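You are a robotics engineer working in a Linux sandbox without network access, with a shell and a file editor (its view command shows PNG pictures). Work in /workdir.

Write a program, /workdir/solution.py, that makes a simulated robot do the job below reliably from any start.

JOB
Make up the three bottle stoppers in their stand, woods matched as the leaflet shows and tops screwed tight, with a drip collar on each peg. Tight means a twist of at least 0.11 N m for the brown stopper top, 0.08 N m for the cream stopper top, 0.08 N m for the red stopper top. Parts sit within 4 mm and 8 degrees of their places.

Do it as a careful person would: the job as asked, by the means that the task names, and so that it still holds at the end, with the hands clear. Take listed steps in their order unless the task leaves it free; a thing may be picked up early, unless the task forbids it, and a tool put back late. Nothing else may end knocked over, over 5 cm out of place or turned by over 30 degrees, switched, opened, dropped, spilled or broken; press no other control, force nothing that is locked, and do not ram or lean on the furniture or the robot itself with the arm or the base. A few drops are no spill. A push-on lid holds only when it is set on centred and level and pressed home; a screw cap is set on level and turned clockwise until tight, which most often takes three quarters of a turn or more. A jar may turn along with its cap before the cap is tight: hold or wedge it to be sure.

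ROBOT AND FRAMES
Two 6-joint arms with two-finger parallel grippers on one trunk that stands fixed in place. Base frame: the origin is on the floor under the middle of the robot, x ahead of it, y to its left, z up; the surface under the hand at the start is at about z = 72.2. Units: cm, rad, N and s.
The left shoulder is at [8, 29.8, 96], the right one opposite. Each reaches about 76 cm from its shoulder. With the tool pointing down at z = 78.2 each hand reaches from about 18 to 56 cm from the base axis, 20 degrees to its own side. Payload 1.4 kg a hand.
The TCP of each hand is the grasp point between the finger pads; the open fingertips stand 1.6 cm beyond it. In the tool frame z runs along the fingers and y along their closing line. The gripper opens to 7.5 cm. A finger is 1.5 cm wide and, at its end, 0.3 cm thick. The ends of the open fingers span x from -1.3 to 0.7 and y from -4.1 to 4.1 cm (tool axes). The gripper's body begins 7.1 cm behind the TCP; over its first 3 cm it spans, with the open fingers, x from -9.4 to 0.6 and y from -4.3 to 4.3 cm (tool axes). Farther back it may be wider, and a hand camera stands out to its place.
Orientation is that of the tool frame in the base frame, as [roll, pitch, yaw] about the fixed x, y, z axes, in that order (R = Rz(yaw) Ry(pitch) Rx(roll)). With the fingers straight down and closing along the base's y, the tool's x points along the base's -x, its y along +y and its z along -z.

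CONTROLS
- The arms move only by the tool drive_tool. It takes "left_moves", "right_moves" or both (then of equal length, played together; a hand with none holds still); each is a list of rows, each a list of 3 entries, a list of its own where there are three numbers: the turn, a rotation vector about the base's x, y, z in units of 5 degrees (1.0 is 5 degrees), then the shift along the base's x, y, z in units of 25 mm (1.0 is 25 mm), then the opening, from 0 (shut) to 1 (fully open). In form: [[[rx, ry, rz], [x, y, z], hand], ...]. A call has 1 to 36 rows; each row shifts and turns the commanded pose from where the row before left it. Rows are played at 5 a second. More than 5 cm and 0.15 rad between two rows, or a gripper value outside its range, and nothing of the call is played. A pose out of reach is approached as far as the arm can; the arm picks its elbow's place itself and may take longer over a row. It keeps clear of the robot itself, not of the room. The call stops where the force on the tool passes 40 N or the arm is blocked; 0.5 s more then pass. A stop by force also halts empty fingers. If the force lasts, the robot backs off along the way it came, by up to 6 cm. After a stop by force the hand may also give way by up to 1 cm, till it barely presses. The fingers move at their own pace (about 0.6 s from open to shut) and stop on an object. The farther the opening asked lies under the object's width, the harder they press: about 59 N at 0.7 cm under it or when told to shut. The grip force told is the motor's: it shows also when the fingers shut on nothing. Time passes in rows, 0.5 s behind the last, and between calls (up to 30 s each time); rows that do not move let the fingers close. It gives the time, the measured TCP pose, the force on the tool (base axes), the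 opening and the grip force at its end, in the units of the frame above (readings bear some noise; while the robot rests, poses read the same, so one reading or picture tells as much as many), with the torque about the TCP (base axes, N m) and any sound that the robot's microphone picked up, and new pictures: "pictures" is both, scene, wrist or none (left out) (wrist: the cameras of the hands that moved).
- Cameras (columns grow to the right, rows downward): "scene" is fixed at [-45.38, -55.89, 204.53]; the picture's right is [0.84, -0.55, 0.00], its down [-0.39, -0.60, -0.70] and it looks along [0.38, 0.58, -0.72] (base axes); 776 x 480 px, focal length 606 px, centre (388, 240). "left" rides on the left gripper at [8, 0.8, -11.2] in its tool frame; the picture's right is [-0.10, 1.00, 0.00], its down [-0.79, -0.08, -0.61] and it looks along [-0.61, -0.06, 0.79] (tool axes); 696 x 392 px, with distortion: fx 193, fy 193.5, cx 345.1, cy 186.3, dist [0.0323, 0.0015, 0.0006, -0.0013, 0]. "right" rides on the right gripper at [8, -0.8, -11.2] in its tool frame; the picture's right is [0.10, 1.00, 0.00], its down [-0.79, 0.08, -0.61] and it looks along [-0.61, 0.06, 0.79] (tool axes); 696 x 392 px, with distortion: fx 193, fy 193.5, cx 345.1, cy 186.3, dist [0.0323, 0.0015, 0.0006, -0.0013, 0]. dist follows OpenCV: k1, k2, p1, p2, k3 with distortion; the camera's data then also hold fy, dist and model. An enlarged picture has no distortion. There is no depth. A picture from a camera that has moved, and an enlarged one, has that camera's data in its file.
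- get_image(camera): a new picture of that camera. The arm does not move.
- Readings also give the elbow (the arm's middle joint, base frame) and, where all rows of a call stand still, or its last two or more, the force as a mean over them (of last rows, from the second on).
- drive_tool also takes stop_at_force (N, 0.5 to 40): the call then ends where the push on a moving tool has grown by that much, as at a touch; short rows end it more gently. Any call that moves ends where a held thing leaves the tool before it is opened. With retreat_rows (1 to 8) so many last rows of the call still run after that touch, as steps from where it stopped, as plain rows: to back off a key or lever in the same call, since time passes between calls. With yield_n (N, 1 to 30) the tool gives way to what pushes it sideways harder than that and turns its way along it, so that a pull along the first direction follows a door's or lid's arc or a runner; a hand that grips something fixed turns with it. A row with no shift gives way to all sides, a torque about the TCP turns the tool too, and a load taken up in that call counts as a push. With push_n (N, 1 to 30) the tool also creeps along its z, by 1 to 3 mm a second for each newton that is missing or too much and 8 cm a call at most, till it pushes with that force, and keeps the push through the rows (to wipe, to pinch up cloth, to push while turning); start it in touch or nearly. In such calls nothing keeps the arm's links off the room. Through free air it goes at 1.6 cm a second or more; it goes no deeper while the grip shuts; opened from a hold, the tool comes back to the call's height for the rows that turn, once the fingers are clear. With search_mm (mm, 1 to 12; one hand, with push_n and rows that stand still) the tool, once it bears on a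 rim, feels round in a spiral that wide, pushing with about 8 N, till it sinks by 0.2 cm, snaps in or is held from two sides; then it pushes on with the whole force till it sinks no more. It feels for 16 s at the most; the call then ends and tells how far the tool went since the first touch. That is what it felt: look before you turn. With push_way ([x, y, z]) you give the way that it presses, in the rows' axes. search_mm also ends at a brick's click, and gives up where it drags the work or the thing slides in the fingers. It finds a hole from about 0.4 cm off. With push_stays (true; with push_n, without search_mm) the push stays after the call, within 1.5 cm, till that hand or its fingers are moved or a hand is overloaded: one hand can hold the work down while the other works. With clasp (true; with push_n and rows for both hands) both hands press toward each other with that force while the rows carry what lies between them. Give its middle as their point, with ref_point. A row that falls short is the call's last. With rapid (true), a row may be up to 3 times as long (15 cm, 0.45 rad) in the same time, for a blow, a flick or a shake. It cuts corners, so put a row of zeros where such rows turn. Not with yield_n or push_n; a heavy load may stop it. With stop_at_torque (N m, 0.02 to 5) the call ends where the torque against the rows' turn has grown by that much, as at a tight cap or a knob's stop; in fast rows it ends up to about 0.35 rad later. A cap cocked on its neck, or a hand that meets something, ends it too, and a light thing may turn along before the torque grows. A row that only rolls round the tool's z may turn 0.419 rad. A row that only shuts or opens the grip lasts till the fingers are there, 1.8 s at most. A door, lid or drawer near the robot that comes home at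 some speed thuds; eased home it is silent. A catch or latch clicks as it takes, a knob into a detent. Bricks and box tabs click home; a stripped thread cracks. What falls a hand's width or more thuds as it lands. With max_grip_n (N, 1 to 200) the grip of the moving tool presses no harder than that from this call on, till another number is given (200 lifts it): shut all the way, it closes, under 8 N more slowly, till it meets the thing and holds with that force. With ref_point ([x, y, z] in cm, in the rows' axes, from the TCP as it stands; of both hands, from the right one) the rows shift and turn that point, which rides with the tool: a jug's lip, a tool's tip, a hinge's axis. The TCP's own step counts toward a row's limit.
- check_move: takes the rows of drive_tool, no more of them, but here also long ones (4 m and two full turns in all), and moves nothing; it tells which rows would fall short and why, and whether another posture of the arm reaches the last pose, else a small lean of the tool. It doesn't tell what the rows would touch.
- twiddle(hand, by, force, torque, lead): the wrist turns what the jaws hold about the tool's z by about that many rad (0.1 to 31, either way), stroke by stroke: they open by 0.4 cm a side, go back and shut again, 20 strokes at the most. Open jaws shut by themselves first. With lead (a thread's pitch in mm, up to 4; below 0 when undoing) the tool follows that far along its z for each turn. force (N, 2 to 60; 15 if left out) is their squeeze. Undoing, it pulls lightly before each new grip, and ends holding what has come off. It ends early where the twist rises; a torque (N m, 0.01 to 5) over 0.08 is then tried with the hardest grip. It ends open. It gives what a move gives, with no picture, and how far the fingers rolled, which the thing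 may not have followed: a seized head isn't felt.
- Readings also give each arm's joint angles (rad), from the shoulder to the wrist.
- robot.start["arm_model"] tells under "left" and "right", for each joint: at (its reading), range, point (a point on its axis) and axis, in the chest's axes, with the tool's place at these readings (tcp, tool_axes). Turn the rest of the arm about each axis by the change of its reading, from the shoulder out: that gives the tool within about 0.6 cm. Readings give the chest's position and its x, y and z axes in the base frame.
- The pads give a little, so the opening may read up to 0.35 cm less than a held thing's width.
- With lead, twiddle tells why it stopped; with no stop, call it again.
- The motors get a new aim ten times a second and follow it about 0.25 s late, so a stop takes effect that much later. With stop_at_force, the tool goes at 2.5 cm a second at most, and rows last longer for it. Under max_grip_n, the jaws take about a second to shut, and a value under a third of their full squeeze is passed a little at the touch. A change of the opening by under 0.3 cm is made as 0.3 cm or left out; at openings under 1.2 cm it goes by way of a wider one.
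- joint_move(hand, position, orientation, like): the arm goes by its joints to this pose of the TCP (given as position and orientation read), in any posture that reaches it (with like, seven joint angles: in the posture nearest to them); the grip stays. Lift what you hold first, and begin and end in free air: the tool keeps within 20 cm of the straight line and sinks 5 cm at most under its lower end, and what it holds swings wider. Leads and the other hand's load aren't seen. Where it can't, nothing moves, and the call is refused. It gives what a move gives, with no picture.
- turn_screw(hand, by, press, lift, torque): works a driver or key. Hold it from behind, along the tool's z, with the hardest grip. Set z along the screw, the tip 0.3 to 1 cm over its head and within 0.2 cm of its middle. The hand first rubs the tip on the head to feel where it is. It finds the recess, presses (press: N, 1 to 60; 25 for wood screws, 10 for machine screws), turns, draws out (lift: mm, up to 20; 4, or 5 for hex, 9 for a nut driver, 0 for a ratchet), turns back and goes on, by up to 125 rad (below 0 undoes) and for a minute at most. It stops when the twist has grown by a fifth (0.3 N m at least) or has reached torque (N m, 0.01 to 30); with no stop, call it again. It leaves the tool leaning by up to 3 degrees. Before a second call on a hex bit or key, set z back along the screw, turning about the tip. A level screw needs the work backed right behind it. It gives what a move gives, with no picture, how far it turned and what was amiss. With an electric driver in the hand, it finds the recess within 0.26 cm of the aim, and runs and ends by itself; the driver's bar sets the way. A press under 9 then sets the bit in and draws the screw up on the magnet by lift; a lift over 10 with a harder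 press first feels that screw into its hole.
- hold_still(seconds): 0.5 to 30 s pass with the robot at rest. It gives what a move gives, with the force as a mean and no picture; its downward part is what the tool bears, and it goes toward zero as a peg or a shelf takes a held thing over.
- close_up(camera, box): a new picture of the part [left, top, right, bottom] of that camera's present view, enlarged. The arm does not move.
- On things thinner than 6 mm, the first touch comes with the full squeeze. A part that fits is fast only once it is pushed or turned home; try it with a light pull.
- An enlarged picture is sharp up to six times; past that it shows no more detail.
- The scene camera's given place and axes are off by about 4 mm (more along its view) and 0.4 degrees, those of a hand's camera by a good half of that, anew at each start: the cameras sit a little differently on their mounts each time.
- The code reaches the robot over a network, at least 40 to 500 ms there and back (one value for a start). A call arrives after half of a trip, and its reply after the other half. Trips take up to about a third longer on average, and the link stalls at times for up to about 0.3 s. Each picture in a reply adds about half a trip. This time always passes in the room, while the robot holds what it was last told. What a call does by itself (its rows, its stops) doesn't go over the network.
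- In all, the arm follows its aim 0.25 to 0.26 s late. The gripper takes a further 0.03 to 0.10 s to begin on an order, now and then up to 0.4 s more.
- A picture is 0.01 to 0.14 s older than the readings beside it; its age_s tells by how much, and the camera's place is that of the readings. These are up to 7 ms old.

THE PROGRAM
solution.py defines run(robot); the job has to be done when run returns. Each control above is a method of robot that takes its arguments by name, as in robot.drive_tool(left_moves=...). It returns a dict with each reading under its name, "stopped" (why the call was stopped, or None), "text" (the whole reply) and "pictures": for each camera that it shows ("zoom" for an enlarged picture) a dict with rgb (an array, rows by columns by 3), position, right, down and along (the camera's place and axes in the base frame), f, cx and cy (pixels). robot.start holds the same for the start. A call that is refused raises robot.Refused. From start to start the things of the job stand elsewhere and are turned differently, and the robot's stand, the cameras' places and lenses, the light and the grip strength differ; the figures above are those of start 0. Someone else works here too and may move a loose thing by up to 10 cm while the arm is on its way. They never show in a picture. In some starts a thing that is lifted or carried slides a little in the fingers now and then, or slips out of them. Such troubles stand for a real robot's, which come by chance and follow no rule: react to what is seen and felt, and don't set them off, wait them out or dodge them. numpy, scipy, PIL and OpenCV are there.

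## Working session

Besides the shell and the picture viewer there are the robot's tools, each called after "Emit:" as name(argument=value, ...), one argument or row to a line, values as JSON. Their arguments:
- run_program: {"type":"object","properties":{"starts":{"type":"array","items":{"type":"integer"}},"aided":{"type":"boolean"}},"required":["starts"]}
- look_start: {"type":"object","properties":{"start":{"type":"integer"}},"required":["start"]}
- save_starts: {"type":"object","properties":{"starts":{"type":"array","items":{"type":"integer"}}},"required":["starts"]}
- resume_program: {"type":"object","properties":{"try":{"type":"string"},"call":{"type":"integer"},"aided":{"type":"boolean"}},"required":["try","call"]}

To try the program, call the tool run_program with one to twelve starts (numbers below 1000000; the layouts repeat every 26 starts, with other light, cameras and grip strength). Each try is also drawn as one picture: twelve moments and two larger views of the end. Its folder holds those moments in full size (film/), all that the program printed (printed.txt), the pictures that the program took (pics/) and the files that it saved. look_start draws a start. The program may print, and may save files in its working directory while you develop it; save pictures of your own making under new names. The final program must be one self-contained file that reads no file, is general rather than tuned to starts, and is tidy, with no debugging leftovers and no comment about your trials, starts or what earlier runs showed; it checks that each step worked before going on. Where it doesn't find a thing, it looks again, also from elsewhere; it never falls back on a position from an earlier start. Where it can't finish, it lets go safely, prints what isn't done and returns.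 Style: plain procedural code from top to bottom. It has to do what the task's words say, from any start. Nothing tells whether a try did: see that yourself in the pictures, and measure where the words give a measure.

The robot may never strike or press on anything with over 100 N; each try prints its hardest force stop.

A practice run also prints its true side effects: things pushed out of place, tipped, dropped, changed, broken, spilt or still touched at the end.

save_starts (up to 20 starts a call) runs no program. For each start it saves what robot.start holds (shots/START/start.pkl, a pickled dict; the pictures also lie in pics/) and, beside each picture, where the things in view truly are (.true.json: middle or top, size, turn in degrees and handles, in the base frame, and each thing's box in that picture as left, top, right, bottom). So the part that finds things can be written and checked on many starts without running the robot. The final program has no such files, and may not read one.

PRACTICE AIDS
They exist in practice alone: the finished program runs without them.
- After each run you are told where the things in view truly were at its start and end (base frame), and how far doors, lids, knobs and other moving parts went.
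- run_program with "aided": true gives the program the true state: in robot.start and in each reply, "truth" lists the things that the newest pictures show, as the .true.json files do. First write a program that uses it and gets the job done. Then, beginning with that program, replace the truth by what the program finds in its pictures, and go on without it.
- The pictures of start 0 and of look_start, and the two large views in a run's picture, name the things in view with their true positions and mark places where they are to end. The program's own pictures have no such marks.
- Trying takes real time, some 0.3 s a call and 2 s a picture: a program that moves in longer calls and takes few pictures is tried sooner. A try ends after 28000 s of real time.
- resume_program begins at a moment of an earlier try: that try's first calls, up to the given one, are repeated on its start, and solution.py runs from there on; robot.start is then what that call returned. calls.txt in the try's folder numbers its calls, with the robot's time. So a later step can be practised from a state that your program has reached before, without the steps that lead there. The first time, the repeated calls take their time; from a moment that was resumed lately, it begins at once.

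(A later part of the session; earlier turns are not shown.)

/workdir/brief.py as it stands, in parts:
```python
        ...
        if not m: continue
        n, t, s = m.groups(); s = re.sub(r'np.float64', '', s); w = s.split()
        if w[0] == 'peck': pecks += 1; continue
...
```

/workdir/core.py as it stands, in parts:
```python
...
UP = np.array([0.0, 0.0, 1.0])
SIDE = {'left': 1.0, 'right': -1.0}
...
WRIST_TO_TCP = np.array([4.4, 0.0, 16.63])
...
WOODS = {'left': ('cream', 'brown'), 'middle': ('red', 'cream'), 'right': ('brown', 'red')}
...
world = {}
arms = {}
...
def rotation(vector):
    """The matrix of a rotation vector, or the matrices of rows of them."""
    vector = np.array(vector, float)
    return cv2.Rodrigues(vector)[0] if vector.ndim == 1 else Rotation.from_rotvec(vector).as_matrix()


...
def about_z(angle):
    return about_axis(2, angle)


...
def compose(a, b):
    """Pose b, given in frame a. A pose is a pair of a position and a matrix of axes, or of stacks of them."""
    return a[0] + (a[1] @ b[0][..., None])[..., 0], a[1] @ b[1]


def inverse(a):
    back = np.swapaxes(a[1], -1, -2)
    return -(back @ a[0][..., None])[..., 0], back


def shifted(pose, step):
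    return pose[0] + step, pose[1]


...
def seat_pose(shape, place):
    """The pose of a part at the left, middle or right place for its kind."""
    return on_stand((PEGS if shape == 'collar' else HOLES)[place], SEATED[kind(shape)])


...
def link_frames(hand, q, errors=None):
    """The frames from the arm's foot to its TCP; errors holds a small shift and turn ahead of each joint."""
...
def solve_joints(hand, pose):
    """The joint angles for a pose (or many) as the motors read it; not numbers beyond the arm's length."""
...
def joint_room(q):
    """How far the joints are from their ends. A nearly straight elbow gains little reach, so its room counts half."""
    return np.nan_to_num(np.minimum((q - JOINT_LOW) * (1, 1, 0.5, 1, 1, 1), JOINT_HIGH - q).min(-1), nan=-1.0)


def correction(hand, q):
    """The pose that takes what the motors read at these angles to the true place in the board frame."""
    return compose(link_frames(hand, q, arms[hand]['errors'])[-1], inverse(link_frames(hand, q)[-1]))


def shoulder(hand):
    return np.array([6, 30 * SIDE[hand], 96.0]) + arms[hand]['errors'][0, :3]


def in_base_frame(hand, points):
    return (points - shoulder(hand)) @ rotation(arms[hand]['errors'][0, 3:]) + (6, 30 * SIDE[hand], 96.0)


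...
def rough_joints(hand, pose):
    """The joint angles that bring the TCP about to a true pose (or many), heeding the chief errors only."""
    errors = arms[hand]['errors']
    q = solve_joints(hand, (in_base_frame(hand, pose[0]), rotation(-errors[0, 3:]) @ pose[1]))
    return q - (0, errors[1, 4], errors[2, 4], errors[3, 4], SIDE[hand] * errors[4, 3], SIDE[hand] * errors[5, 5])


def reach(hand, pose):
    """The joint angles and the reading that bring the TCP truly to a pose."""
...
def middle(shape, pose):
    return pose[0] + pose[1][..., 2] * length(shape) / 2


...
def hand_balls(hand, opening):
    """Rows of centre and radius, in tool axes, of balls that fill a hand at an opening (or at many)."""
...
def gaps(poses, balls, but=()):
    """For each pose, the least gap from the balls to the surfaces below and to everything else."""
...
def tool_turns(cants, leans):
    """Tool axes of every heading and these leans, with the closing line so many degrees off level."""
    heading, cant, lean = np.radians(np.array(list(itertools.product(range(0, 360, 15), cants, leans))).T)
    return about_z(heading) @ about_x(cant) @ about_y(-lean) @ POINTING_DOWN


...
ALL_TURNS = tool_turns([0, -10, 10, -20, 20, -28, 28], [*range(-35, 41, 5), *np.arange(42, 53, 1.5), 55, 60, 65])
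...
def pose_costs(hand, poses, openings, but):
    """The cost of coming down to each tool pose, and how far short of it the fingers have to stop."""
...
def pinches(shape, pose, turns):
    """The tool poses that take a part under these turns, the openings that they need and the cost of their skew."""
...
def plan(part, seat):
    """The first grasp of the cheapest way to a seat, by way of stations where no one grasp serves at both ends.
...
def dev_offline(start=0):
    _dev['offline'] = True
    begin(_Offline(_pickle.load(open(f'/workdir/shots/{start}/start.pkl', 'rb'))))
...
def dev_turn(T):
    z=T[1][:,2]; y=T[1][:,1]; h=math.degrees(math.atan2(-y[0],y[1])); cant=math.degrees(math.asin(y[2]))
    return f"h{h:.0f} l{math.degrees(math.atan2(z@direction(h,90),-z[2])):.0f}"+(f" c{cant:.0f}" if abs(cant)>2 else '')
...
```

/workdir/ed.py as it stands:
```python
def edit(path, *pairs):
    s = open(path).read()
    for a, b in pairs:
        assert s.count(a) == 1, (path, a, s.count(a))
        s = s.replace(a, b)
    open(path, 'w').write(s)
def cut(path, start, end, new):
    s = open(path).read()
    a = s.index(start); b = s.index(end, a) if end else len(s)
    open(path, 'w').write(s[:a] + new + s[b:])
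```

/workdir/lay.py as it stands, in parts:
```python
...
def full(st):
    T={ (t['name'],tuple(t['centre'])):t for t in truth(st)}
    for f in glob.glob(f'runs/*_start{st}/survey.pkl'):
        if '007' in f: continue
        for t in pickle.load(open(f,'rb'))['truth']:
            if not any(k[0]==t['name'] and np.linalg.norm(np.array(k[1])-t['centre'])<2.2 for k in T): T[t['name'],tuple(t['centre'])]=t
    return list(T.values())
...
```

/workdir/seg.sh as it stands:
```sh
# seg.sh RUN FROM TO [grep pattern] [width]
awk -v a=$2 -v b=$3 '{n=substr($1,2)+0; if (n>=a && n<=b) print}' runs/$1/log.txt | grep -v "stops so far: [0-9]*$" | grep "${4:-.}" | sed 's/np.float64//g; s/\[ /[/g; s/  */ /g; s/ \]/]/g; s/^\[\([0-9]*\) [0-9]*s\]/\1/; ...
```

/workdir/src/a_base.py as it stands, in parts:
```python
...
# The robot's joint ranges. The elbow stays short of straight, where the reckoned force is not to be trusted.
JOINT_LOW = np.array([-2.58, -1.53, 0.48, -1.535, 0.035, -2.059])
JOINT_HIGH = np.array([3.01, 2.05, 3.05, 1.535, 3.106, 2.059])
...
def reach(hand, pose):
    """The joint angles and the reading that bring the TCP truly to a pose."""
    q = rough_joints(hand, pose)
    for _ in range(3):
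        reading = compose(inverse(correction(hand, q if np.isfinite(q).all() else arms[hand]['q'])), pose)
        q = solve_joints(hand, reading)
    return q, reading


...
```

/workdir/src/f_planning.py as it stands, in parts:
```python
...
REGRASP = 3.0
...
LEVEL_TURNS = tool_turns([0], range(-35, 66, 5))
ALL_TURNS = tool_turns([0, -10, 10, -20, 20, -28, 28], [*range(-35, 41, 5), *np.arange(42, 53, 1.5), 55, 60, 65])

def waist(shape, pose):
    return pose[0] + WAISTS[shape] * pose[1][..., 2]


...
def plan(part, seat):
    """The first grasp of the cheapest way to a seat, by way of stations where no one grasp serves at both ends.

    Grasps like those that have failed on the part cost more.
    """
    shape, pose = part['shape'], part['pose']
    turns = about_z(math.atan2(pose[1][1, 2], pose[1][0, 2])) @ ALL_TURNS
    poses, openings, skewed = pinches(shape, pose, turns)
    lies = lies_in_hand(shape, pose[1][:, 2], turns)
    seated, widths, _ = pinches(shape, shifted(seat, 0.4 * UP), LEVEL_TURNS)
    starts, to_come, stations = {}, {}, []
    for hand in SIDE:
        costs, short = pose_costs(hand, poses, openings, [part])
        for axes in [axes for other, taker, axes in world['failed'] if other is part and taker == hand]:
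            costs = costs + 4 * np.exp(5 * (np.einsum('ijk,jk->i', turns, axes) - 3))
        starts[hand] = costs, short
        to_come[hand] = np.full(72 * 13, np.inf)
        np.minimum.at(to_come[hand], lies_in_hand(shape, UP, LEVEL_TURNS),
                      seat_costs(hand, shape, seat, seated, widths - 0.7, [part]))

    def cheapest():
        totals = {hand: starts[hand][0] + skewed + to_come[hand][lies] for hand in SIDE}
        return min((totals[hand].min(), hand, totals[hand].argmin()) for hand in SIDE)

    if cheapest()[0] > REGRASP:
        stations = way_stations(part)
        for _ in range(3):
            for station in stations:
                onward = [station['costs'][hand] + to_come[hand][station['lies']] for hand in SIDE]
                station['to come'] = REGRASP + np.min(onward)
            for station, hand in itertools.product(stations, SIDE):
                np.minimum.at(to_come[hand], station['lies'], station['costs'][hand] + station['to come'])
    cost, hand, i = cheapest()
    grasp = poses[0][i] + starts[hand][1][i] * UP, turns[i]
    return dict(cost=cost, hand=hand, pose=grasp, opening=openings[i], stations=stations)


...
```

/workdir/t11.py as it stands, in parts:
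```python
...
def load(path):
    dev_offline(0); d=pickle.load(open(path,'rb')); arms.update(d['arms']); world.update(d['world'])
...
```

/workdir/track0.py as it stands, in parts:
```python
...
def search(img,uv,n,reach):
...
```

```bash
cd /workdir && export OMP_NUM_THREADS=1 && cat t11.py && ls runs/043_start77/s0*.pkl && cat > t27.py <<'E'
from t11 import *
load('runs/043_start77/s0542_trouble.pkl')
world['failed'] = []
part = [p for p in world['parts'] if p['shape'] == 'cream top'][0]
shape, pose = part['shape'], part['pose']
print(pose, middle(shape, pose))
print({h: shoulder(h) for h in SIDE}, arms['right']['errors'])
way = plan(part, seat_pose(shape, 'middle'))
print(way['cost'], way['hand'], way['pose'])
for h in (0, 2.8, 4, 5.5, 6):
    P = shifted(way['pose'], h * UP)
    print(h, rough_joints('right', P), joint_room(rough_joints('right', P)), reach('right', P)[0], joint_room(reach('right', P)[0]))
turns = about_z(math.atan2(pose[1][1, 2], pose[1][0, 2])) @ ALL_TURNS
poses, openings, skewed = pinches(shape, pose, turns)
for hand in SIDE:
    costs, short = pose_costs(hand, poses, openings, [part])
    tot = costs + skewed
    for i in np.argsort(tot)[:8]:
        if np.isfinite(tot[i]): print(hand, dev_turn((poses[0][i], turns[i])), tot[i], costs[i], short[i], openings[i])
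    print(hand, np.isfinite(tot).sum())
E
python t27.py
```

```text
from core import *
import pickle, sys, glob
def load(path):
    dev_offline(0); d=pickle.load(open(path,'rb')); arms.update(d['arms']); world.update(d['world'])
if __name__=='__main__':
    load(sorted(glob.glob('runs/028_start2/s065*trouble.pkl'))[1])
    hand='right'; arm=arms[hand]; part=arm['held']; shape=part['shape']
    print(len(clear_spots(part)), clear_spots(part))
    for tilt in (82,60,45,20,0):
        for spot in clear_spots(part)[:8]:
            best=min(pose_costs(hand,holding_poses(arm['hold'],pose),6.5,[part])[0].min() for pose in poses_on_spot(shape,spot,tilt)[::2])
            print(tilt,spot,best)
runs/043_start77/s0107_found.pkl
runs/043_start77/s0141_steel_cone.pkl
runs/043_start77/s0172_steel_cone.pkl
runs/043_start77/s0204_steel_cone.pkl
runs/043_start77/s0237_brown_ring.pkl
runs/043_start77/s0268_red_ring.pkl
runs/043_start77/s0299_cream_ring.pkl
runs/043_start77/s0421_brown_top.pkl
runs/043_start77/s0542_found.pkl
runs/043_start77/s0542_red_top.pkl
runs/043_start77/s0542_trouble.pkl
runs/043_start77/s0596_red_collar.pkl
runs/043_start77/s0630_red_collar.pkl
runs/043_start77/s0658_found.pkl
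(array([ 20.36, -13.79,   0.77]), array([[ 0.03, -0.96, -0.28],
       [-0.16, -0.29,  0.94],
       [-0.99,  0.02, -0.16]])) [ 19.67 -11.47   0.37]
{'left': array([-45.27,  31.18,  22.63]), 'right': array([-46.73, -29.01,  22.45])} [[-52.73   0.99 -73.55  -0.    -0.01  -0.  ]
 [ -0.01   0.01   0.01   0.     0.01  -0.  ]
 [  0.12   0.01  -0.12   0.    -0.     0.  ]
 [ -0.12   0.01   0.    -0.    -0.01  -0.  ]
 [ -0.03   0.01   0.07   0.    -0.     0.  ]
 [ -0.03   0.01   0.51   0.    -0.     0.01]
 [  0.12  -0.12  -0.44   0.    -0.     0.  ]]
13.471082580957678 right (array([ 18.91, -11.99,   1.13]), array([[-0.5 , -0.52,  0.69],
       [-0.46,  0.84,  0.29],
       [-0.73, -0.17, -0.66]]))
0 [ 0.25  1.42  0.65  0.25  1.46 -0.33] 0.08266839652716373 [ 0.25  1.51  0.46  0.34  1.46 -0.33] -0.009839235439468796
2.8 [ 0.25  1.36  0.65  0.3   1.46 -0.33] 0.08716639163721451 [ 0.25  1.44  0.48  0.39  1.46 -0.33] 0.0014231321515740802
4 [ 0.25  1.33  0.65  0.33  1.46 -0.33] 0.08454552349722544 [ 0.25  1.42  0.48  0.41  1.46 -0.33] -0.0018812757498221366
5.5 [ 0.25  1.31  0.63  0.36  1.46 -0.33] 0.07727180497616698 [ 0.25  1.41  0.45  0.45  1.46 -0.33] -0.013471659684032383
6 [ 0.25  1.31  0.63  0.38  1.46 -0.33] 0.07378996886971345 [ 0.25  1.4   0.44  0.47  1.46 -0.33] -0.019605143526134683
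left 0
right h17 l50 5.085814389607173 3.2717586376235275 0.16070955402738446 6.5205549904151425
right h17 l50 c10 5.996404227080543 3.02705356323633 0.2686005059626149 6.632574929014514
right h32 l48 c-10 6.556550385065411 4.086771318199347 0.1099662707073264 6.599859273905054
right h32 l50 c-10 6.713201459285049 4.243422392418984 0.11679244621038071 6.599859273905054
right 4
```

```bash
cd /workdir; python - <<'E'
import glob,re
rows=[]
for f in glob.glob('runs/0[2-4]*/log.txt'):
    for l in open(f):
        m=re.search(r'force (\w+) \[([^\]]*)\] q \[([^\]]*)\]',l)
        if m:
            F=[float(x) for x in m.group(2).split()]; q=[float(x) for x in m.group(3).split()]
            rows.append((q[2],round(sum(x*x for x in F)**.5),f[5:-8],l.split()[0]))
rows.sort()
print(len(rows)); print(rows[:60])
E
for d in runs/*start25 runs/*start51 runs/*start77; do echo $d; grep -h "PLAN cream top\|found cream cream top" $d/log.txt 2>/dev/null | head -4; done
```

```text
13
[(0.53, 4, '039_start26', '[779'), (0.53, 35, '039_start26', '[780'), (0.77, 11, '035_start22', '[496'), (1.22, 1, '033_start7', '[687'), (1.35, 1, '043_start68', '[470'), (1.62, 3, '037_start12', '[272'), (1.85, 0, '039_start26', '[152'), (1.89, 3, '040_start58', '[648'), (2.14, 1, '033_start10', '[90'), (2.19, 0, '038_start12', '[415'), (2.44, 2, '035_start12', '[310'), (2.47, 3, '033_start10', '[291'), (2.51, 1, '043_start69', '[192')]
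runs/007_start25
runs/016_start25
runs/019_start25
runs/030_start25
runs/031_start25
[59 86s] found cream cream top [ 19.66 -11.48   0.36] axis [-0.29  0.94 -0.16] merit 0.3
[750 1159s] PLAN cream top right 13.49 h32 l48 c-10 opening 6.6 stations 350
[768 1184s] PLAN cream top right 1.61 h74 l-35 opening 4.9 stations 0
runs/039_start51
[62 60s] found cream cream top [ 19.64 -11.51   0.48] axis [-0.32  0.94 -0.14] merit 0.22
[479 579s] PLAN cream top right 11.84 h19 l50 c-10 opening 6.34 stations 350
[497 599s] PLAN cream top right 1.61 h73 l-35 opening 4.9 stations 0
runs/043_start77
[80 93s] found cream cream top [ 19.67 -11.47   0.37] axis [-0.28  0.94 -0.16] merit 0.28
[542 675s] PLAN cream top right 13.47 h32 l48 c-10 opening 6.6 stations 350
[542 675s] PLAN cream top right 17.47 h32 l48 c-10 opening 6.6 stations 350
[542 675s] PLAN cream top right 21.47 h32 l48 c-10 opening 6.6 stations 350
```

```bash
cd /workdir && export OMP_NUM_THREADS=1 && cat > t28.py <<'E'
from t11 import *
def reach_all(hand, pose):
    q = rough_joints(hand, pose)
    for _ in range(3):
        q = np.where(np.isfinite(q).all(-1, keepdims=True), q, arms[hand]['q'])
        reading = compose(inverse(correction(hand, q)), pose)
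        q = solve_joints(hand, reading)
    return q
for path in ['runs/043_start77/s0542_trouble.pkl', sorted(glob.glob('runs/039_start51/s047*'))[0], sorted(glob.glob('runs/031_start25/s07[45]*'))[0]]:
    load(path)
    part = [p for p in world['parts'] if p['shape'] == 'cream top'][0]
    shape, pose = part['shape'], part['pose']
    T = tool_turns([0, -10, 10, -20, 20, -28, 28], np.arange(40, 62, 1.0))
    turns = about_z(math.atan2(pose[1][1, 2], pose[1][0, 2])) @ T
    poses, openings, skewed = pinches(shape, pose, turns)
    q = reach_all('right', poses)
    below, beside = gaps(poses, hand_balls('right', openings), [part])
    ok = np.isfinite(skewed) & (q[:, 2] > 0.4) & (below > -0.8) & (joint_room(q + [0,0,1,0,0,0]) > 0.04)
    print(path, arms['right']['errors'][5, 2], arms['right']['errors'][6, :3])
    for i in np.nonzero(ok)[0]:
        print('  ', dev_turn((poses[0][i], turns[i])), 'elbow %.2f below %.2f beside %.2f skew %.2f open %.1f' % (q[i, 2], below[i], beside[i], skewed[i], openings[i]))
E
python t28.py | awk 'NR<70'; sh seg.sh 039_start26 776 782 . 200
```

```text
runs/043_start77/s0542_trouble.pkl 0.5139391669632263 [ 0.12 -0.12 -0.44]
   h2 l48 c20 elbow 0.40 below -0.30 beside -1.79 skew 5.02 open 6.5
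   h2 l49 c20 elbow 0.52 below -0.30 beside -1.89 skew 5.02 open 6.5
   h2 l50 c20 elbow 0.59 below -0.31 beside -1.98 skew 5.02 open 6.5
   h2 l51 c20 elbow 0.66 below -0.31 beside -2.08 skew 5.02 open 6.5
   h2 l52 c20 elbow 0.71 below -0.41 beside -2.17 skew 5.02 open 6.5
   h2 l53 c20 elbow 0.76 below -0.67 beside -2.27 skew 5.02 open 6.5
   h2 l49 c28 elbow 0.44 below -0.66 beside -1.27 skew 6.07 open 6.4
   h2 l50 c28 elbow 0.54 below -0.66 beside -1.40 skew 6.07 open 6.4
   h2 l51 c28 elbow 0.61 below -0.66 beside -1.53 skew 6.07 open 6.4
   h2 l52 c28 elbow 0.67 below -0.66 beside -1.66 skew 6.07 open 6.4
   h2 l52 c28 elbow 0.72 below -0.66 beside -1.79 skew 6.07 open 6.4
   h2 l53 c28 elbow 0.77 below -0.66 beside -1.92 skew 6.07 open 6.4
   h17 l49 elbow 0.41 below 0.18 beside 0.71 skew 1.81 open 6.5
   h17 l50 elbow 0.53 below -0.10 beside 0.59 skew 1.81 open 6.5
   h17 l51 elbow 0.60 below -0.38 beside 0.50 skew 1.81 open 6.5
   h17 l52 elbow 0.67 below -0.67 beside 0.42 skew 1.81 open 6.5
   h17 l49 c-10 elbow 0.44 below 0.10 beside -0.01 skew 1.74 open 6.3
   h17 l50 c-10 elbow 0.54 below -0.07 beside -0.13 skew 1.74 open 6.3
   h17 l51 c-10 elbow 0.62 below -0.35 beside -0.23 skew 1.74 open 6.3
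   h17 l52 c-10 elbow 0.68 below -0.63 beside -0.29 skew 1.74 open 6.3
   h17 l49 c10 elbow 0.54 below 0.07 beside 1.44 skew 2.97 open 6.6
   h17 l50 c10 elbow 0.47 below -0.21 beside 1.32 skew 2.97 open 6.6
   h17 l51 c10 elbow 0.56 below -0.49 beside 1.21 skew 2.97 open 6.6
   h17 l52 c10 elbow 0.63 below -0.76 beside 1.12 skew 2.97 open 6.6
   h17 l51 c-20 elbow 0.43 below -0.52 beside -0.62 skew 2.62 open 6.5
   h17 l52 c-20 elbow 0.54 below -0.53 beside -0.75 skew 2.62 open 6.5
   h17 l53 c-20 elbow 0.61 below -0.53 beside -0.85 skew 2.62 open 6.5
   h17 l54 c-20 elbow 0.67 below -0.61 beside -0.89 skew 2.62 open 6.5
   h17 l53 c20 elbow 0.48 below -0.66 beside 1.83 skew 4.67 open 6.6
   h32 l51 elbow 0.43 below -0.38 beside 1.13 skew 2.59 open 6.6
   h32 l52 elbow 0.53 below -0.67 beside 0.98 skew 2.59 open 6.6
   h32 l47 c-10 elbow 0.53 below 0.09 beside 0.58 skew 2.47 open 6.6
   h32 l48 c-10 elbow 0.46 below 0.09 beside 0.45 skew 2.47 open 6.6
   h32 l49 c-10 elbow 0.55 below 0.09 beside 0.31 skew 2.47 open 6.6
   h32 l50 c-10 elbow 0.62 below -0.06 beside 0.17 skew 2.47 open 6.6
   h32 l51 c-10 elbow 0.67 below -0.33 beside 0.04 skew 2.47 open 6.6
   h32 l52 c-10 elbow 0.72 below -0.61 beside -0.10 skew 2.47 open 6.6
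   h32 l47 c-20 elbow 0.44 below -0.51 beside -0.31 skew 3.34 open 6.6
   h32 l48 c-20 elbow 0.54 below -0.51 beside -0.44 skew 3.34 open 6.6
   h32 l49 c-20 elbow 0.61 below -0.51 beside -0.56 skew 3.34 open 6.6
   h32 l50 c-20 elbow 0.67 below -0.52 beside -0.68 skew 3.34 open 6.6
   h32 l51 c-20 elbow 0.72 below -0.52 beside -0.81 skew 3.34 open 6.6
   h32 l52 c-20 elbow 0.76 below -0.52 beside -0.92 skew 3.34 open 6.6
   h32 l53 c-20 elbow 0.80 below -0.52 beside -1.04 skew 3.34 open 6.6
   h32 l54 c-20 elbow 0.84 below -0.59 beside -1.14 skew 3.34 open 6.6
   h47 l51 c-10 elbow 0.45 below -0.31 beside 0.06 skew 4.18 open 6.6
   h47 l52 c-10 elbow 0.53 below -0.59 beside -0.07 skew 4.18 open 6.6
   h47 l45 c-20 elbow 0.52 below -0.46 beside -0.23 skew 4.84 open 6.6
   h47 l46 c-20 elbow 0.44 below -0.46 beside -0.34 skew 4.84 open 6.6
   h47 l47 c-20 elbow 0.52 below -0.46 beside -0.45 skew 4.84 open 6.6
   h47 l48 c-20 elbow 0.59 below -0.46 beside -0.57 skew 4.84 open 6.6
   h47 l49 c-20 elbow 0.64 below -0.46 beside -0.68 skew 4.84 open 6.6
   h47 l50 c-20 elbow 0.68 below -0.47 beside -0.79 skew 4.84 open 6.6
   h47 l51 c-20 elbow 0.72 below -0.47 beside -0.90 skew 4.84 open 6.6
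   h47 l52 c-20 elbow 0.76 below -0.47 beside -1.02 skew 4.84 open 6.6
   h47 l53 c-20 elbow 0.79 below -0.47 beside -1.12 skew 4.84 open 6.6
   h47 l54 c-20 elbow 0.82 below -0.55 beside -1.23 skew 4.84 open 6.6
   h62 l51 c-20 elbow 0.43 below -0.36 beside 0.10 skew 5.49 open 6.2
   h62 l52 c-20 elbow 0.49 below -0.36 beside 0.14 skew 5.49 open 6.2
   h62 l53 c-20 elbow 0.53 below -0.36 beside 0.19 skew 5.49 open 6.2
   h62 l54 c-20 elbow 0.57 below -0.50 beside 0.26 skew 5.49 open 6.2
   h62 l55 c-20 elbow 0.60 below -0.76 beside 0.34 skew 5.49 open 6.2
   h62 l44 c-28 elbow 0.54 below -0.71 beside -0.81 skew 6.08 open 6.2
   h62 l45 c-28 elbow 0.59 below -0.72 beside -0.87 skew 6.08 open 6.2
   h62 l46 c-28 elbow 0.62 below -0.72 beside -0.90 skew 6.08 open 6.2
   h62 l47 c-28 elbow 0.66 below -0.72 beside -0.89 skew 6.08 open 6.2
   h62 l48 c-28 elbow 0.69 below -0.72 beside -0.85 skew 6.08 open 6.2
   h62 l49 c-28 elbow 0.71 below -0.73 beside -0.78 skew 6.08 open 6.2
777 follow None .05 68 [-.01 .15 -.01 -. -. -.13]
777 follow (2, 2, .15) .52 72 [2.11 -1. .02 -.09 .01 -1.39]
777 follow (11, 11, .4) .52 72 [2.12 -1. .03 -.1 .01 -1.4]
777 sight left False .29 3 .04 [.06 -.03 -. -.04 -.1 -.04] .39
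778 confirm cream top [(.1), (.08)] 42 moved [1.17 -.51 .11] err [1.65 -.64 .18] tilt 88.8/90
778 TROUBLE the cream top is not where it was
778 rss 305 cpu 165
779 force left [3.2 -1.2 -2.7] q [.5 1.38 .53 .79 1.12 1.75] w 4.82
779 call drive_tool {} STOPPED stopped in row 2 (left hand): the force on the tool passed its limit at 40 N (the readings are from after the stop); the commanded pose is now the measured one
779 TROUBLE the left arm was stopped: stopped in row 2 (left hand): the force on the tool passed its limit at 40 N (the readings are from after the stop); the commanded pose is now the measured one
779 rss 305 cpu 165
780 force left [-3.6 16.9 -1.4] q [.5 1.31 .53 .85 1.12 1.75] w 4.82
```

```bash
cd /workdir && export OMP_NUM_THREADS=1 && cat > t29.py <<'E'
from t11 import *
out = []
for d in sorted(glob.glob('runs/0[34][0359]_start*')):
    f = sorted(glob.glob(d + '/s0*_found.pkl'))
    if not f: continue
    D = pickle.load(open(f[-1], 'rb'))
    row = []
    for hand in SIDE:
        if not arms: dev_offline(0)
        arms.update(D['arms'])
        q = np.array([0.25, 1.42, 0.6, 0.3, 1.46, -0.3])
        T = link_frames(hand, q, arms[hand]['errors'])[-1]
        rq = rough_joints(hand, T)
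        # radial distance between true pose and the pose that rough thinks of
        N = link_frames(hand, q)[-1]
        e = arms[hand]['errors']
        P = in_base_frame(hand, T[0]), rotation(-e[0, 3:]) @ T[1]
        wt = P[0] - P[1] @ WRIST_TO_TCP; wn = N[0] - N[1] @ WRIST_TO_TCP
        s = np.array([6, 30 * SIDE[hand], 96.0])
        row += [e[5, 2], np.linalg.norm(wt - s) - np.linalg.norm(wn - s), rq[2]]
    out.append(row)
out = np.array(out); print(len(out)); print(np.nanmean(out, 0), np.nanstd(out, 0)); print(np.sort(out[:, [1, 4]].ravel()))
E
python t29.py; python t28.py | grep -A200 start51 | awk '$0 ~ /pkl/ || ($(NF-6) > -0.35 && $(NF-4) > 0.2)' | head -50
```

```text
49
[ 0.35 -0.56  0.7   0.4  -0.59  0.7 ] [0.09 0.21 0.02 0.08 0.29 0.03]
[-1.52 -1.34 -1.23 -1.14 -1.07 -0.99 -0.97 -0.96 -0.96 -0.94 -0.87 -0.85 -0.85 -0.84 -0.81 -0.8  -0.8  -0.8  -0.79 -0.75 -0.75 -0.74 -0.74 -0.72 -0.72 -0.72 -0.71 -0.7  -0.7  -0.68 -0.65 -0.65 -0.65 -0.62 -0.61 -0.61
 -0.6  -0.6  -0.58 -0.58 -0.57 -0.57 -0.55 -0.55 -0.55 -0.55 -0.55 -0.53 -0.53 -0.52 -0.52 -0.52 -0.52 -0.5  -0.5  -0.5  -0.49 -0.49 -0.48 -0.48 -0.48 -0.48 -0.45 -0.44 -0.43 -0.43 -0.43 -0.43 -0.43 -0.42 -0.42 -0.41
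 -0.41 -0.41 -0.4  -0.4  -0.39 -0.39 -0.38 -0.38 -0.37 -0.36 -0.35 -0.34 -0.34 -0.32 -0.32 -0.32 -0.31 -0.28 -0.28 -0.26 -0.25 -0.24 -0.24 -0.15 -0.13 -0.06]
runs/039_start51/s0479_red_top.pkl 0.2935409294220211 [-0.22  0.13  0.08]
   h19 l49 elbow 0.45 below 0.27 beside 1.17 skew 1.73 open 6.5
   h19 l50 elbow 0.55 below -0.01 beside 1.07 skew 1.73 open 6.5
   h19 l51 elbow 0.62 below -0.29 beside 0.99 skew 1.73 open 6.5
   h19 l49 c-10 elbow 0.52 below 0.19 beside 0.43 skew 1.74 open 6.3
   h19 l50 c-10 elbow 0.60 below 0.02 beside 0.34 skew 1.74 open 6.3
   h19 l51 c-10 elbow 0.66 below -0.26 beside 0.28 skew 1.74 open 6.3
   h19 l50 c10 elbow 0.46 below -0.11 beside 1.81 skew 2.81 open 6.6
   h34 l48 c-10 elbow 0.48 below 0.18 beside 0.50 skew 2.49 open 6.6
   h34 l49 c-10 elbow 0.57 below 0.18 beside 0.36 skew 2.49 open 6.6
   h34 l50 c-10 elbow 0.63 below 0.04 beside 0.23 skew 2.49 open 6.6
   h64 l52 c-20 elbow 0.42 below -0.26 beside 0.51 skew 5.48 open 6.2
   h64 l53 c-20 elbow 0.47 below -0.26 beside 0.57 skew 5.48 open 6.2
runs/031_start25/s0750_red_top.pkl 0.4128598753072439 [-0.11 -0.01  0.06]
   h17 l49 elbow 0.44 below 0.17 beside 0.72 skew 1.81 open 6.5
   h17 l50 elbow 0.55 below -0.11 beside 0.61 skew 1.81 open 6.5
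   h17 l50 c10 elbow 0.49 below -0.22 beside 1.33 skew 2.96 open 6.6
   h32 l50 elbow 0.52 below -0.11 beside 1.26 skew 2.59 open 6.6
   h32 l48 c-10 elbow 0.48 below 0.08 beside 0.43 skew 2.47 open 6.6
   h32 l49 c-10 elbow 0.57 below 0.08 beside 0.30 skew 2.47 open 6.6
```

```bash
cd /workdir && cat src/h_screwing.py; grep -n "rough_joints\|joint_room" src/*.py | grep -v h_screwing | cut -c1-170
```

```text
# ---------------------------------------------------------------- screwing a top on

# How far up the cone the turning hand has its TCP, how far it rolls either way (rad), and the thread's pitch.
CHUCK = 3.05
SWEEP = 1.5
PITCH = 0.15
# The width of the cone's flange, and the openings that clear a cone and a top.
FLANGE = 2.48
CLEAR_OF_CONE = 4.5
CLEAR_OF_TOP = 4.8
# Where a top's waist has to lie, in tool axes, so that a twist does not work it out of the fingers.
DEEP = np.array([-0.2, 0.0, 0.7])
# The twist (N m) that the arms have to feel; it leaves a margin over what the job asks for.
TIGHT = 0.18


def start_thread(hand, entry):
    """Turns the held top clockwise on its stud as far as the hand can go, pressing lightly."""
    arm = arms[hand]
    foot = foot_of_held(hand)
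    tool = shifted(tool_pose(hand), (entry - foot) * (1, 1, 0))
    centre = np.r_[entry[:2], foot[2]]
    poses = compose((centre, about_z(-np.radians(np.arange(0, 121, 5)))), shifted(tool, -centre))
    free = np.isfinite(pose_costs(hand, poses, arm['width'], [])[0])
    free[STROKE // 5:] &= joint_room(rough_joints(hand, poses))[STROKE // 5:] > 0.1
    count = max(np.r_[free, False].argmin(), 8)
    drive(hand, [pressing(hand, pose, centre, -3 * UP) for pose in zip(poses[0][:count], poses[1][:count])], 0.7)
    dev_log('stroke', 5 * (count - 1), foot_of_held(hand) - entry)  #dev
    drive(hand, [reach(hand, (poses[0][count - 1], poses[1][count - 1]))[1]], rests=0)


def regrip(hand, pose):
    """Takes the held top anew, deep between the pads, while something else bears it at a pose."""
    arm = arms[hand]
    shape = arm['held']['shape']
    grip(hand, CLEAR_OF_TOP)
    steer(hand, DEEP, waist(shape, pose), (0, 0))
    grip(hand, 0, GRIP)
    dev_log('REGRIP', waist(shape, arm['hold']), '->', waist(shape, compose(inverse(tool_pose(hand)), pose)), arm['width'])  #dev
    if arm['width'] < EMPTY:
        raise Trouble(f"the fingers did not close on the {title(arm['held'])}")
    arm['hold'] = centred(shape, compose(inverse(tool_pose(hand)), pose))


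def cone_came_along(hand, place):
    """Looks whether the cone and ring hang on the lifted top; if so, they are one loose stopper from then on."""
    arm = arms[hand]
    top, below = arm['held'], stack_at(place)
    shape = f"loose {top['wood']} stopper"
    hold = compose(arm['hold'], (-TOP_HEIGHTS[shape][1] * UP, np.eye(3)))
    view = look(hand)
    zoom = enlarge(view, 'cone', shifted(seat_pose('cone', place), 3 * UP))
    shares = []
    for pose in (compose(view['tool'], hold), seat_pose('cone', place)):
        things = [('cone', pose), ('ring', compose(pose, ((SEATED['ring'] - SEATED['cone']) * UP, np.eye(3)))),
                  (top['shape'], compose(view['tool'], arm['hold']))]
        shares.append([fit_part(*thing, [unmasked(zoom)], pose_doubt(0.1, 0.03), (0.25, 0.2, 0.15, 0.1),
                                [other for other in things if other is not thing])[1] for thing in things[:2]])
    dev_log('LIFTED?', np.array(shares).ravel(), dev_miss(dict(shape='cone'), compose(view['tool'], hold)))  #dev
    dev_shot('lifted', zoom, [('cone', compose(view['tool'], hold))])  #dev
    if sum(shares[0]) < sum(shares[1]):
        return False
    stopper = dict(shape=shape, wood=top['wood'], pose=None, place=None, sure=True)
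    world['parts'] = [part for part in world['parts'] if not among(part, below + [top])] + [stopper]
    arm.update(held=stopper, hold=hold)
    return True


def screw_on(hand, place, tool):
    """Starts the held top on its stud till the cone hangs on it."""
    arm = arms[hand]
    for _ in range(4):
        start_thread(hand, insert(hand, place, tool))
        if np.linalg.norm(waist(arm['held']['shape'], arm['hold']) - DEEP) > 0.6:
            regrip(hand, compose(tool_pose(hand), arm['hold']))
        drive(hand, [reach(hand, shifted(tool_pose(hand), HOVER * UP))[1]], 0.25, rests=0)
        if cone_came_along(hand, place):
            return
    raise Trouble(f"the {title(arm['held'])} does not take on its thread")


def choose_meeting(holder):
    """Poses in mid air for both hands, such that the one at the cone can roll far either way."""
    turner = OTHER[holder]
    places = np.array(list(itertools.product(range(32, 45, 4), range(-10, 11, 4), (100, 105, 110), range(-100, -39, 10),
                                             range(60, 101, 10))), float)
    readings = places[:, :3] * (1, SIDE[turner], 1), tool_axes(places[:, 3] * SIDE[turner], places[:, 4])
    grasps = compose(correction(turner, arms[turner]['q']), readings)
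    rolled = [rough_joints(turner, (grasps[0], grasps[1] @ about_z(angle))) for angle in np.linspace(-SWEEP, SWEEP, 9)]
    room = np.min([joint_room(q) for q in rolled], 0)
    cones = grasps[0][:, None] - CHUCK * grasps[1][:, None, :, 2], grasps[1][:, None]
    holds = holding_poses(arms[holder]['hold'], cones)
    merit = np.minimum(room[:, None], 1.5 * joint_room(rough_joints(holder, holds)))
    merit += 0.1 * np.min([np.minimum(q - JOINT_LOW, JOINT_HIGH - q)[:, :5].min(1) for q in rolled], 0)[:, None]
    i, j = np.unravel_index(np.nan_to_num(merit, nan=-1).argmax(), merit.shape)
    dev_log('meeting', places[i], room[i], merit[i, j])  #dev
    return (holds[0][i, j], holds[1][i, j]), (grasps[0][i], grasps[1][i])


def chuck_pose(pose, axes, back=0.0):
    """The tool pose, near to these axes, that takes a stopper by its cone from the tip."""
    axis = pose[1][:, 2]
    return pose[0] + (CHUCK - back) * axis, swing(axes[:, 2], axis) @ axes


def reach_for_cone(turner, stopper, axes):
    """Slips the open fingers over the cone that the other hand holds out, looking twice; tells the grasp."""
    views = []
    for back in (2.0, 0.0):
        views.append(enlarge(look(turner), stopper['shape'], stopper['pose']))
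        strays = itertools.product((0, -0.6, 0.6), (0, -0.6, 0.6), [0]) if back else [(0, 0, 0)]
        fits = [fit_part(stopper['shape'], shifted(stopper['pose'], axes @ stray), views, pose_doubt(0.2, 0.02))
                for stray in strays]
        pose, share, _ = max(fits, key=lambda fit: fit[1])
        dev_log('  seen', share, _, difference(stopper['pose'], pose), dev_miss(stopper, pose))  #dev
        dev_shot('meet', views[-1], [(stopper['shape'], pose)])  #dev
        if share > 0.3:
            stopper['pose'] = pose
        move(turner, chuck_pose(stopper['pose'], axes, back))
    return chuck_pose(stopper['pose'], axes)


def roll_hand(hand, grasp, start, end, pace=1.0, **options):
    """Rolls the hand about the axis of a grasp."""
    angles = np.linspace(start, end, int(abs(end - start) / 0.1) + 2)[1:]
    return drive(hand, [reach(hand, (grasp[0], grasp[1] @ about_z(angle)))[1] for angle in angles], pace, **options)


def take_flange(turner, grasp, angle, force):
    """Shuts the fingers on the cone's flange, anew if they meet the ring or the taper; tells the grasp and reply."""
    for _ in range(4):
        reply, width = grip(turner, 0, force), arms[turner]['width']
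        if abs(width - FLANGE) < 0.35:
            return grasp, reply
        dev_log('  FLANGE?', width, (tool_pose(turner)[0] - grasp[0]) @ tool_pose(turner)[1])  #dev
        if not EMPTY < width < CLEAR_OF_CONE - 0.5:
            break
        grip(turner, CLEAR_OF_CONE)
        grasp = shifted(grasp, math.copysign(0.35, FLANGE - width) * grasp[1][:, 2])
        roll_hand(turner, grasp, angle, angle, 0.4, rests=0)
    raise Trouble('the fingers did not close on the cone')


def screw_in(turner, grasp):
    """Turns the cone stroke by stroke till the fingers have twice slipped on it under a firm twist."""
    holder, arm, axis = OTHER[turner], arms[turner], grasp[1][:, 2]
    angle, firm, unloaded = 0.0, 0, None
    for stroke in range(14):
        start = 0.0 if firm else -SWEEP
        roll_hand(turner, grasp, angle, start, 2.0, rests=0, rapid=True)
        if stroke == 0:
            grasp = shifted(grasp, (grasp[0] - tool_pose(turner)[0]) @ axis * axis)
            roll_hand(turner, grasp, start, start, 0.4, rests=0)
        (grasp, reply), angle = take_flange(turner, grasp, start, GRIP if stroke < 10 else FULL_GRIP), start
        if unloaded is None:
            unloaded = np.array(reply[holder + '_ft_torque'])
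            dev_shot('chucked', enlarge(look(holder), 'cone', arms[holder]['held']['pose']), [])  #dev
        for end in [0.7] if firm else np.linspace(start, SWEEP, 4)[1:]:
            reply, angle = roll_hand(turner, grasp, angle, end, rests=0), end
            torques = reply[holder + '_ft_torque'] - unloaded - reply[turner + '_ft_torque']
            twist = torques @ arm['reading'][1][:, 2] / 2
            dev_log('  twist', stroke, twist, np.array([reply[holder + '_ft_torque'] - unloaded, reply[turner + '_ft_torque']]) @ arm['reading'][1][:, 2], 'w', arm['width'], arms[holder]['width'], (tool_pose(turner)[0] - grasp[0]) @ tool_pose(turner)[1]) if end > 0.6 or twist > 0.1 else None  #dev
            if twist > TIGHT:
                break
        grip(turner, CLEAR_OF_CONE)
        firm = firm + 1 if twist > TIGHT else 0
        if firm == 2:
            return
        if stroke < 6:
            grasp = shifted(grasp, PITCH * SWEEP / math.pi * axis)
    raise Trouble('the top does not get tight')


def take_back(holder, stopper):
    """Takes the top again if it has left the holding hand while the other hand has the cone."""
    turner, shape = OTHER[holder], stopper['shape']
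    grip(holder, 0)
    if arms[turner]['opening'] == 0 and arms[holder]['width'] < EMPTY < arms[turner]['width']:
        grip(holder, CLEAR_OF_TOP)
        pose = compose(tool_pose(turner), (-CHUCK * UP, np.eye(3)))
        zoom = unmasked(enlarge(look(holder), shape, pose))
        seen, share, _ = fit_round_about(shape, pose, [zoom], pose_doubt(0.3, 0.03))
        dev_log('TAKE BACK', share, difference(pose, seen), dev_miss(stopper, seen))  #dev
        dev_shot('back', zoom, [(shape, seen)])  #dev
        regrip(holder, seen if share > 0.3 else pose)


def meet_and_screw(turner, stopper, axes):
    """Takes hold of the cone, screws it in and draws back; tells whether the stopper got tight."""
    arms[turner]['opening'] = CLEAR_OF_CONE
    travel(turner, chuck_pose(stopper['pose'], axes, 8))
    try:
        screw_in(turner, reach_for_cone(turner, stopper, axes))
        return True
    except Trouble as trouble:
        print(f'Taking hold of the cone again: {trouble}.')
        dev_log('MEET TROUBLE', trouble, arms[turner]['width'])  #dev
        dev_shot('mishap', photograph(OTHER[turner]), [])  #dev
        take_back(OTHER[turner], stopper)
        return False
    finally:
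        grip(turner, CLEAR_OF_CONE)
        move(turner, compose(tool_pose(turner), (-9 * UP, np.eye(3))), 0.8)


def tighten(holder):
    """Holds a loose stopper out by its top while the other hand screws the cone in."""
    turner, arm = OTHER[holder], arms[holder]
    stopper, loose = arm['held'], arm['held']['shape']
    holding, grasp = choose_meeting(holder)
    grip(holder, 0)
    travel(holder, holding)
    dev_log('MEET', holder, dev_turn(holding), joint_room(arm['q']))  #dev
    for _ in range(4):
        grip(holder, 0)
        if arm['width'] < EMPTY:
            raise Trouble(f'the {title(stopper)} has left the hand')
        check_hold(holder, look(holder), 0.2)
        stopper['pose'] = compose(tool_pose(holder), arm['hold'])
        if meet_and_screw(turner, stopper, grasp[1]):
            break
    else:
        raise Trouble(f'the {title(stopper)} could not be tightened')
    stopper['shape'] = loose.replace('loose', 'tight')
    arm['hold'] = compose(arm['hold'], ((TOP_HEIGHTS[loose][1] - TOP_HEIGHTS[stopper['shape']][1]) * UP, np.eye(3)))
    park(turner)
    stopper['pose'] = None
    check_hold(holder, look(holder), 0.15)
src/a_base.py:258:def joint_room(q):
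src/a_base.py:284:def rough_joints(hand, pose):
src/a_base.py:293:    q = rough_joints(hand, pose)
src/d_motion.py:68:    lifts = [rough_joints(hand, shifted(pose, up * UP + pull * back))
src/d_motion.py:72:    return [q] + [lift for lift in lifts + swings if joint_room(lift) > min(0.06, joint_room(q) - 0.01)]
src/d_motion.py:122:    if joint_room(q) < 0:
src/e_looking.py:128:        for pose in [pose for pose in poses if joint_room(reach(hand, pose)[0]) > 0.08
src/e_looking.py:141:    q = rough_joints(hand, poses)
src/e_looking.py:142:    usable = (joint_room(q) > 0.12) & (np.minimum(*gaps(poses, hand_balls(hand, FULL_OPENING))) > 4)
src/f_planning.py:38:    room = np.minimum(*[joint_room(rough_joints(hand, shifted(poses, height * UP))) for height in (0, 6)])
src/g_handling.py:84:        grasp = deeper if joint_room(reach(hand, deeper)[0]) > 0.1 else grasp
src/i_job.py:108:            move(hand, max(lifts, key=lambda lift: min(joint_room(reach(hand, lift)[0]), 0.02)))
```

```bash
cd /workdir && export OMP_NUM_THREADS=1 && cp -r src src_bak43 && python - <<'E'
from ed import *
edit('src/a_base.py',
("JOINT_LOW = np.array([-2.58, -1.53, 0.48,", "JOINT_LOW = np.array([-2.58, -1.53, 0.43,"),
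('''    """The joint angles and the reading that bring the TCP truly to a pose."""
    q = rough_joints(hand, pose)
    for _ in range(3):
        reading = compose(inverse(correction(hand, q if np.isfinite(q).all() else arms[hand]['q'])), pose)
        q = solve_joints(hand, reading)
    return q, reading
''','''    """The joint angles and the reading that bring the TCP truly to a pose (or many)."""
    q = rough_joints(hand, pose)
    for _ in range(3):
        beyond = np.isnan(q).any(-1, keepdims=True)
        reading = compose(inverse(correction(hand, np.where(beyond, arms[hand]['q'], q))), pose)
        q = np.where(beyond, np.nan, solve_joints(hand, reading))
    return q, reading
'''))
edit('src/f_planning.py',
("joint_room(rough_joints(hand, shifted(poses, height * UP))) for height in (0, 6)])", "joint_room(reach(hand, shifted(poses, height * UP))[0]) for height in (0, 6)])"),
("[*range(-35, 41, 5), *np.arange(42, 53, 1.5), 55, 60, 65]", "[*range(-35, 41, 5), 42, 44, *range(46, 53), 55, 60, 65]"),
('''    Grasps like those that have failed on the part cost more.
    """
''','''    Grasps like those that have failed on the part cost more. At the end of the reach only the fingertips take it.
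    """
'''),
('''    starts, to_come, stations = {}, {}, []
    for hand in SIDE:
        costs, short = pose_costs(hand, poses, openings, [part])
        for axes in [axes for other, taker, axes in world['failed'] if other is part and taker == hand]:
            costs = costs + 4 * np.exp(5 * (np.einsum('ijk,jk->i', turns, axes) - 3))
        starts[hand] = costs, short
''','''    for back in (0.0, 0.25, 0.25):
        poses = shifted(poses, -back * turns[:, :, 2])
        starts = {hand: pose_costs(hand, poses, openings, [part]) for hand in SIDE}
        if any(np.isfinite(costs + skewed).any() for costs, _ in starts.values()):
            break
    to_come, stations = {}, []
    for hand, (costs, _) in starts.items():
        for axes in [axes for other, taker, axes in world['failed'] if other is part and taker == hand]:
            costs += 4 * np.exp(5 * (np.einsum('ijk,jk->i', turns, axes) - 3))
'''),
('''                np.minimum.at(to_come[hand], station['lies'], station['costs'][hand] + station['to come'])
''','''                np.minimum.at(to_come[hand], station['lies'], station['costs'][hand] + station['to come'])
    if cheapest()[0] == math.inf:
        to_come = {hand: np.full(72 * 13, 5 * REGRASP) for hand in SIDE}
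'''))
edit('src/e_looking.py', ("joint_room(reach(hand, pose)[0]) > 0.08", "joint_room(reach(hand, pose)[0]) > 0.09"), ("(joint_room(q) > 0.12)", "(joint_room(q) > 0.13)"))
E
python build.py && cat > t30.py <<'E'
from t11 import *
import time
for path in ['runs/043_start77/s0542_trouble.pkl', sorted(glob.glob('runs/039_start51/s047*'))[0], sorted(glob.glob('runs/031_start25/s07[45]*'))[0]]:
    load(path); world['failed'] = []
    part = [p for p in world['parts'] if p['shape'] == 'cream top'][0]
    shape, pose = part['shape'], part['pose']
    for d in (-1, -0.5, 0, 0.2, 0.4, 0.6, 0.8, 1.0):
        part['pose'] = shifted(pose, np.array([d, 0.25 * d, 0]))
        t = time.time()
        way = plan(part, seat_pose(shape, 'middle'))
        h = compose(inverse(way['pose']), part['pose'])
        print(d, round(way['cost'], 1), way['hand'], dev_turn(way['pose']), reach('right', way['pose'])[0][2].round(2), waist(shape, h), round(time.time() - t, 1))
E
python t30.py
```

```text
-1 12.5 right h17 l48 c-10 0.63 [ 0.02 -0.47  1.07] 1.9
-0.5 14.4 right h32 l48 c-10 0.6 [ 0.08 -0.35  1.12] 1.8
0 14.4 right h32 l49 c-10 0.55 [ 0.03 -0.36  1.07] 1.8
0.2 14.8 right h32 l50 c-10 0.58 [ 0.14 -0.34  1.16] 1.8
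0.4 14.8 right h32 l50 c-10 0.52 [ 0.14 -0.34  1.16] 1.7
0.6 17.8 right h32 l51 c-10 0.55 [ 0.36 -0.29  1.33] 1.8
0.8 15.0 right h32 l51 c-10 0.55 [ 0.24 -0.32  1.48] 1.9
1.0 13.4 right h32 l51 c-10 0.54 [ 0.12 -0.34  1.64] 2.1
-1 11.7 right h19 l48 c-10 0.68 [-0.04 -0.47  1.01] 1.8
-0.5 11.6 right h19 l49 c-10 0.64 [-0.04 -0.47  1.01] 1.8
0 12.4 right h19 l50 c-10 0.6 [ 0.09 -0.45  1.11] 1.8
0.2 13.1 right h19 l50 c-10 0.55 [ 0.09 -0.45  1.11] 1.9
0.4 14.1 right h34 l50 c-10 0.54 [ 0.07 -0.35  1.1 ] 1.7
0.6 16.0 right h34 l51 c-10 0.56 [ 0.29 -0.31  1.27] 1.9
0.8 13.9 right h34 l51 c-10 0.56 [ 0.17 -0.33  1.43] 2.3
1.0 12.9 right h34 l51 c-10 0.56 [ 0.05 -0.36  1.58] 2.1
-1 12.4 right h17 l48 c-10 0.65 [ 0.03 -0.47  1.08] 2.1
-0.5 13.9 right h17 l48 c-10 0.53 [ 0.03 -0.47  1.08] 2.1
0 14.4 right h32 l49 c-10 0.57 [ 0.04 -0.36  1.08] 2.2
0.2 14.7 right h32 l50 c-10 0.59 [ 0.15 -0.34  1.17] 1.7
0.4 14.7 right h32 l50 c-10 0.54 [ 0.15 -0.34  1.17] 1.7
0.6 17.8 right h32 l51 c-10 0.57 [ 0.37 -0.29  1.34] 1.7
0.8 15.0 right h32 l51 c-10 0.56 [ 0.25 -0.31  1.49] 1.8
1.0 13.3 right h32 l51 c-10 0.56 [ 0.13 -0.34  1.65] 2.0
```

```bash
cd /workdir && export OMP_NUM_THREADS=1 && nproc && cat src_bak43/*.py dev.py > core_old.py && cat > t31.py <<'E'
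import sys, glob, pickle, importlib, numpy as np
from multiprocessing import Pool
def job(path):
    out = []
    for name in ('core_old', 'core'):
        C = importlib.import_module(name)
        C.dev_offline(0); d = pickle.load(open(path, 'rb')); C.arms.update(d['arms']); C.world.update(d['world']); C.world['failed'] = []
        row = []
        for p in C.world['parts']:
            if p['pose'] is None: row.append((p['shape'], None, None, None)); continue
            place = {'cone': 'right', 'collar': 'left'}.get(p['shape']) or [k for k, w in C.WOODS.items() if w[p['shape'] != 'ring'] == p['wood']][0]
            way = C.plan(p, C.seat_pose(p['shape'], place))
            row.append((p['shape'], round(way['cost'], 1), way['hand'][0] + C.dev_turn(way['pose']), round(C.reach(way['hand'], way['pose'])[0][2], 2)))
        out.append(row)
    return path, out
if __name__ == '__main__':
    seen = {}
    for d in sorted(glob.glob('runs/0[34][0359]_start*'))[::-1]:
        f = sorted(glob.glob(d + '/s0[01]*_found.pkl'))
        if f: seen.setdefault(int(d.split('start')[1]) % 26, f[0])
    print(sorted(seen))
    for path, (a, b) in Pool(4).imap(job, [seen[k] for k in sorted(seen)]):
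        for x, y in zip(a, b):
            if x[1] is None or abs(x[1] - y[1]) > 1.0 or not y[3] > 0.62 or y[1] > 9: print(path[5:17], x, y[1:])
E
timeout 570 python t31.py | sed 's/np.float64//g'
```

```text
1
[0, 1, 2, 3, 4, 5, 6, 7, 8, 9, 10, 11, 12, 13, 14, 15, 16, 17, 18, 19, 20, 21, 22, 23, 24, 25]
043_start66/ ('brown top', (11.8), 'rh75 l44 c-20', (0.68)) ((11.9), 'rh75 l44 c-20', (0.68))
043_start72/ ('cream top', (13.7), 'rh43 l44 c-28', (0.84)) ((13.7), 'rh43 l44 c-28', (0.84))
043_start77/ ('ring', (inf), 'lh-0 l-35', (nan)) ((19.4), 'lh15 l52 c20', (0.78))
043_start77/ ('cream top', (12.3), 'rh32 l48 c-10', (0.45)) ((13.5), 'rh32 l49 c-10', (0.55))
```

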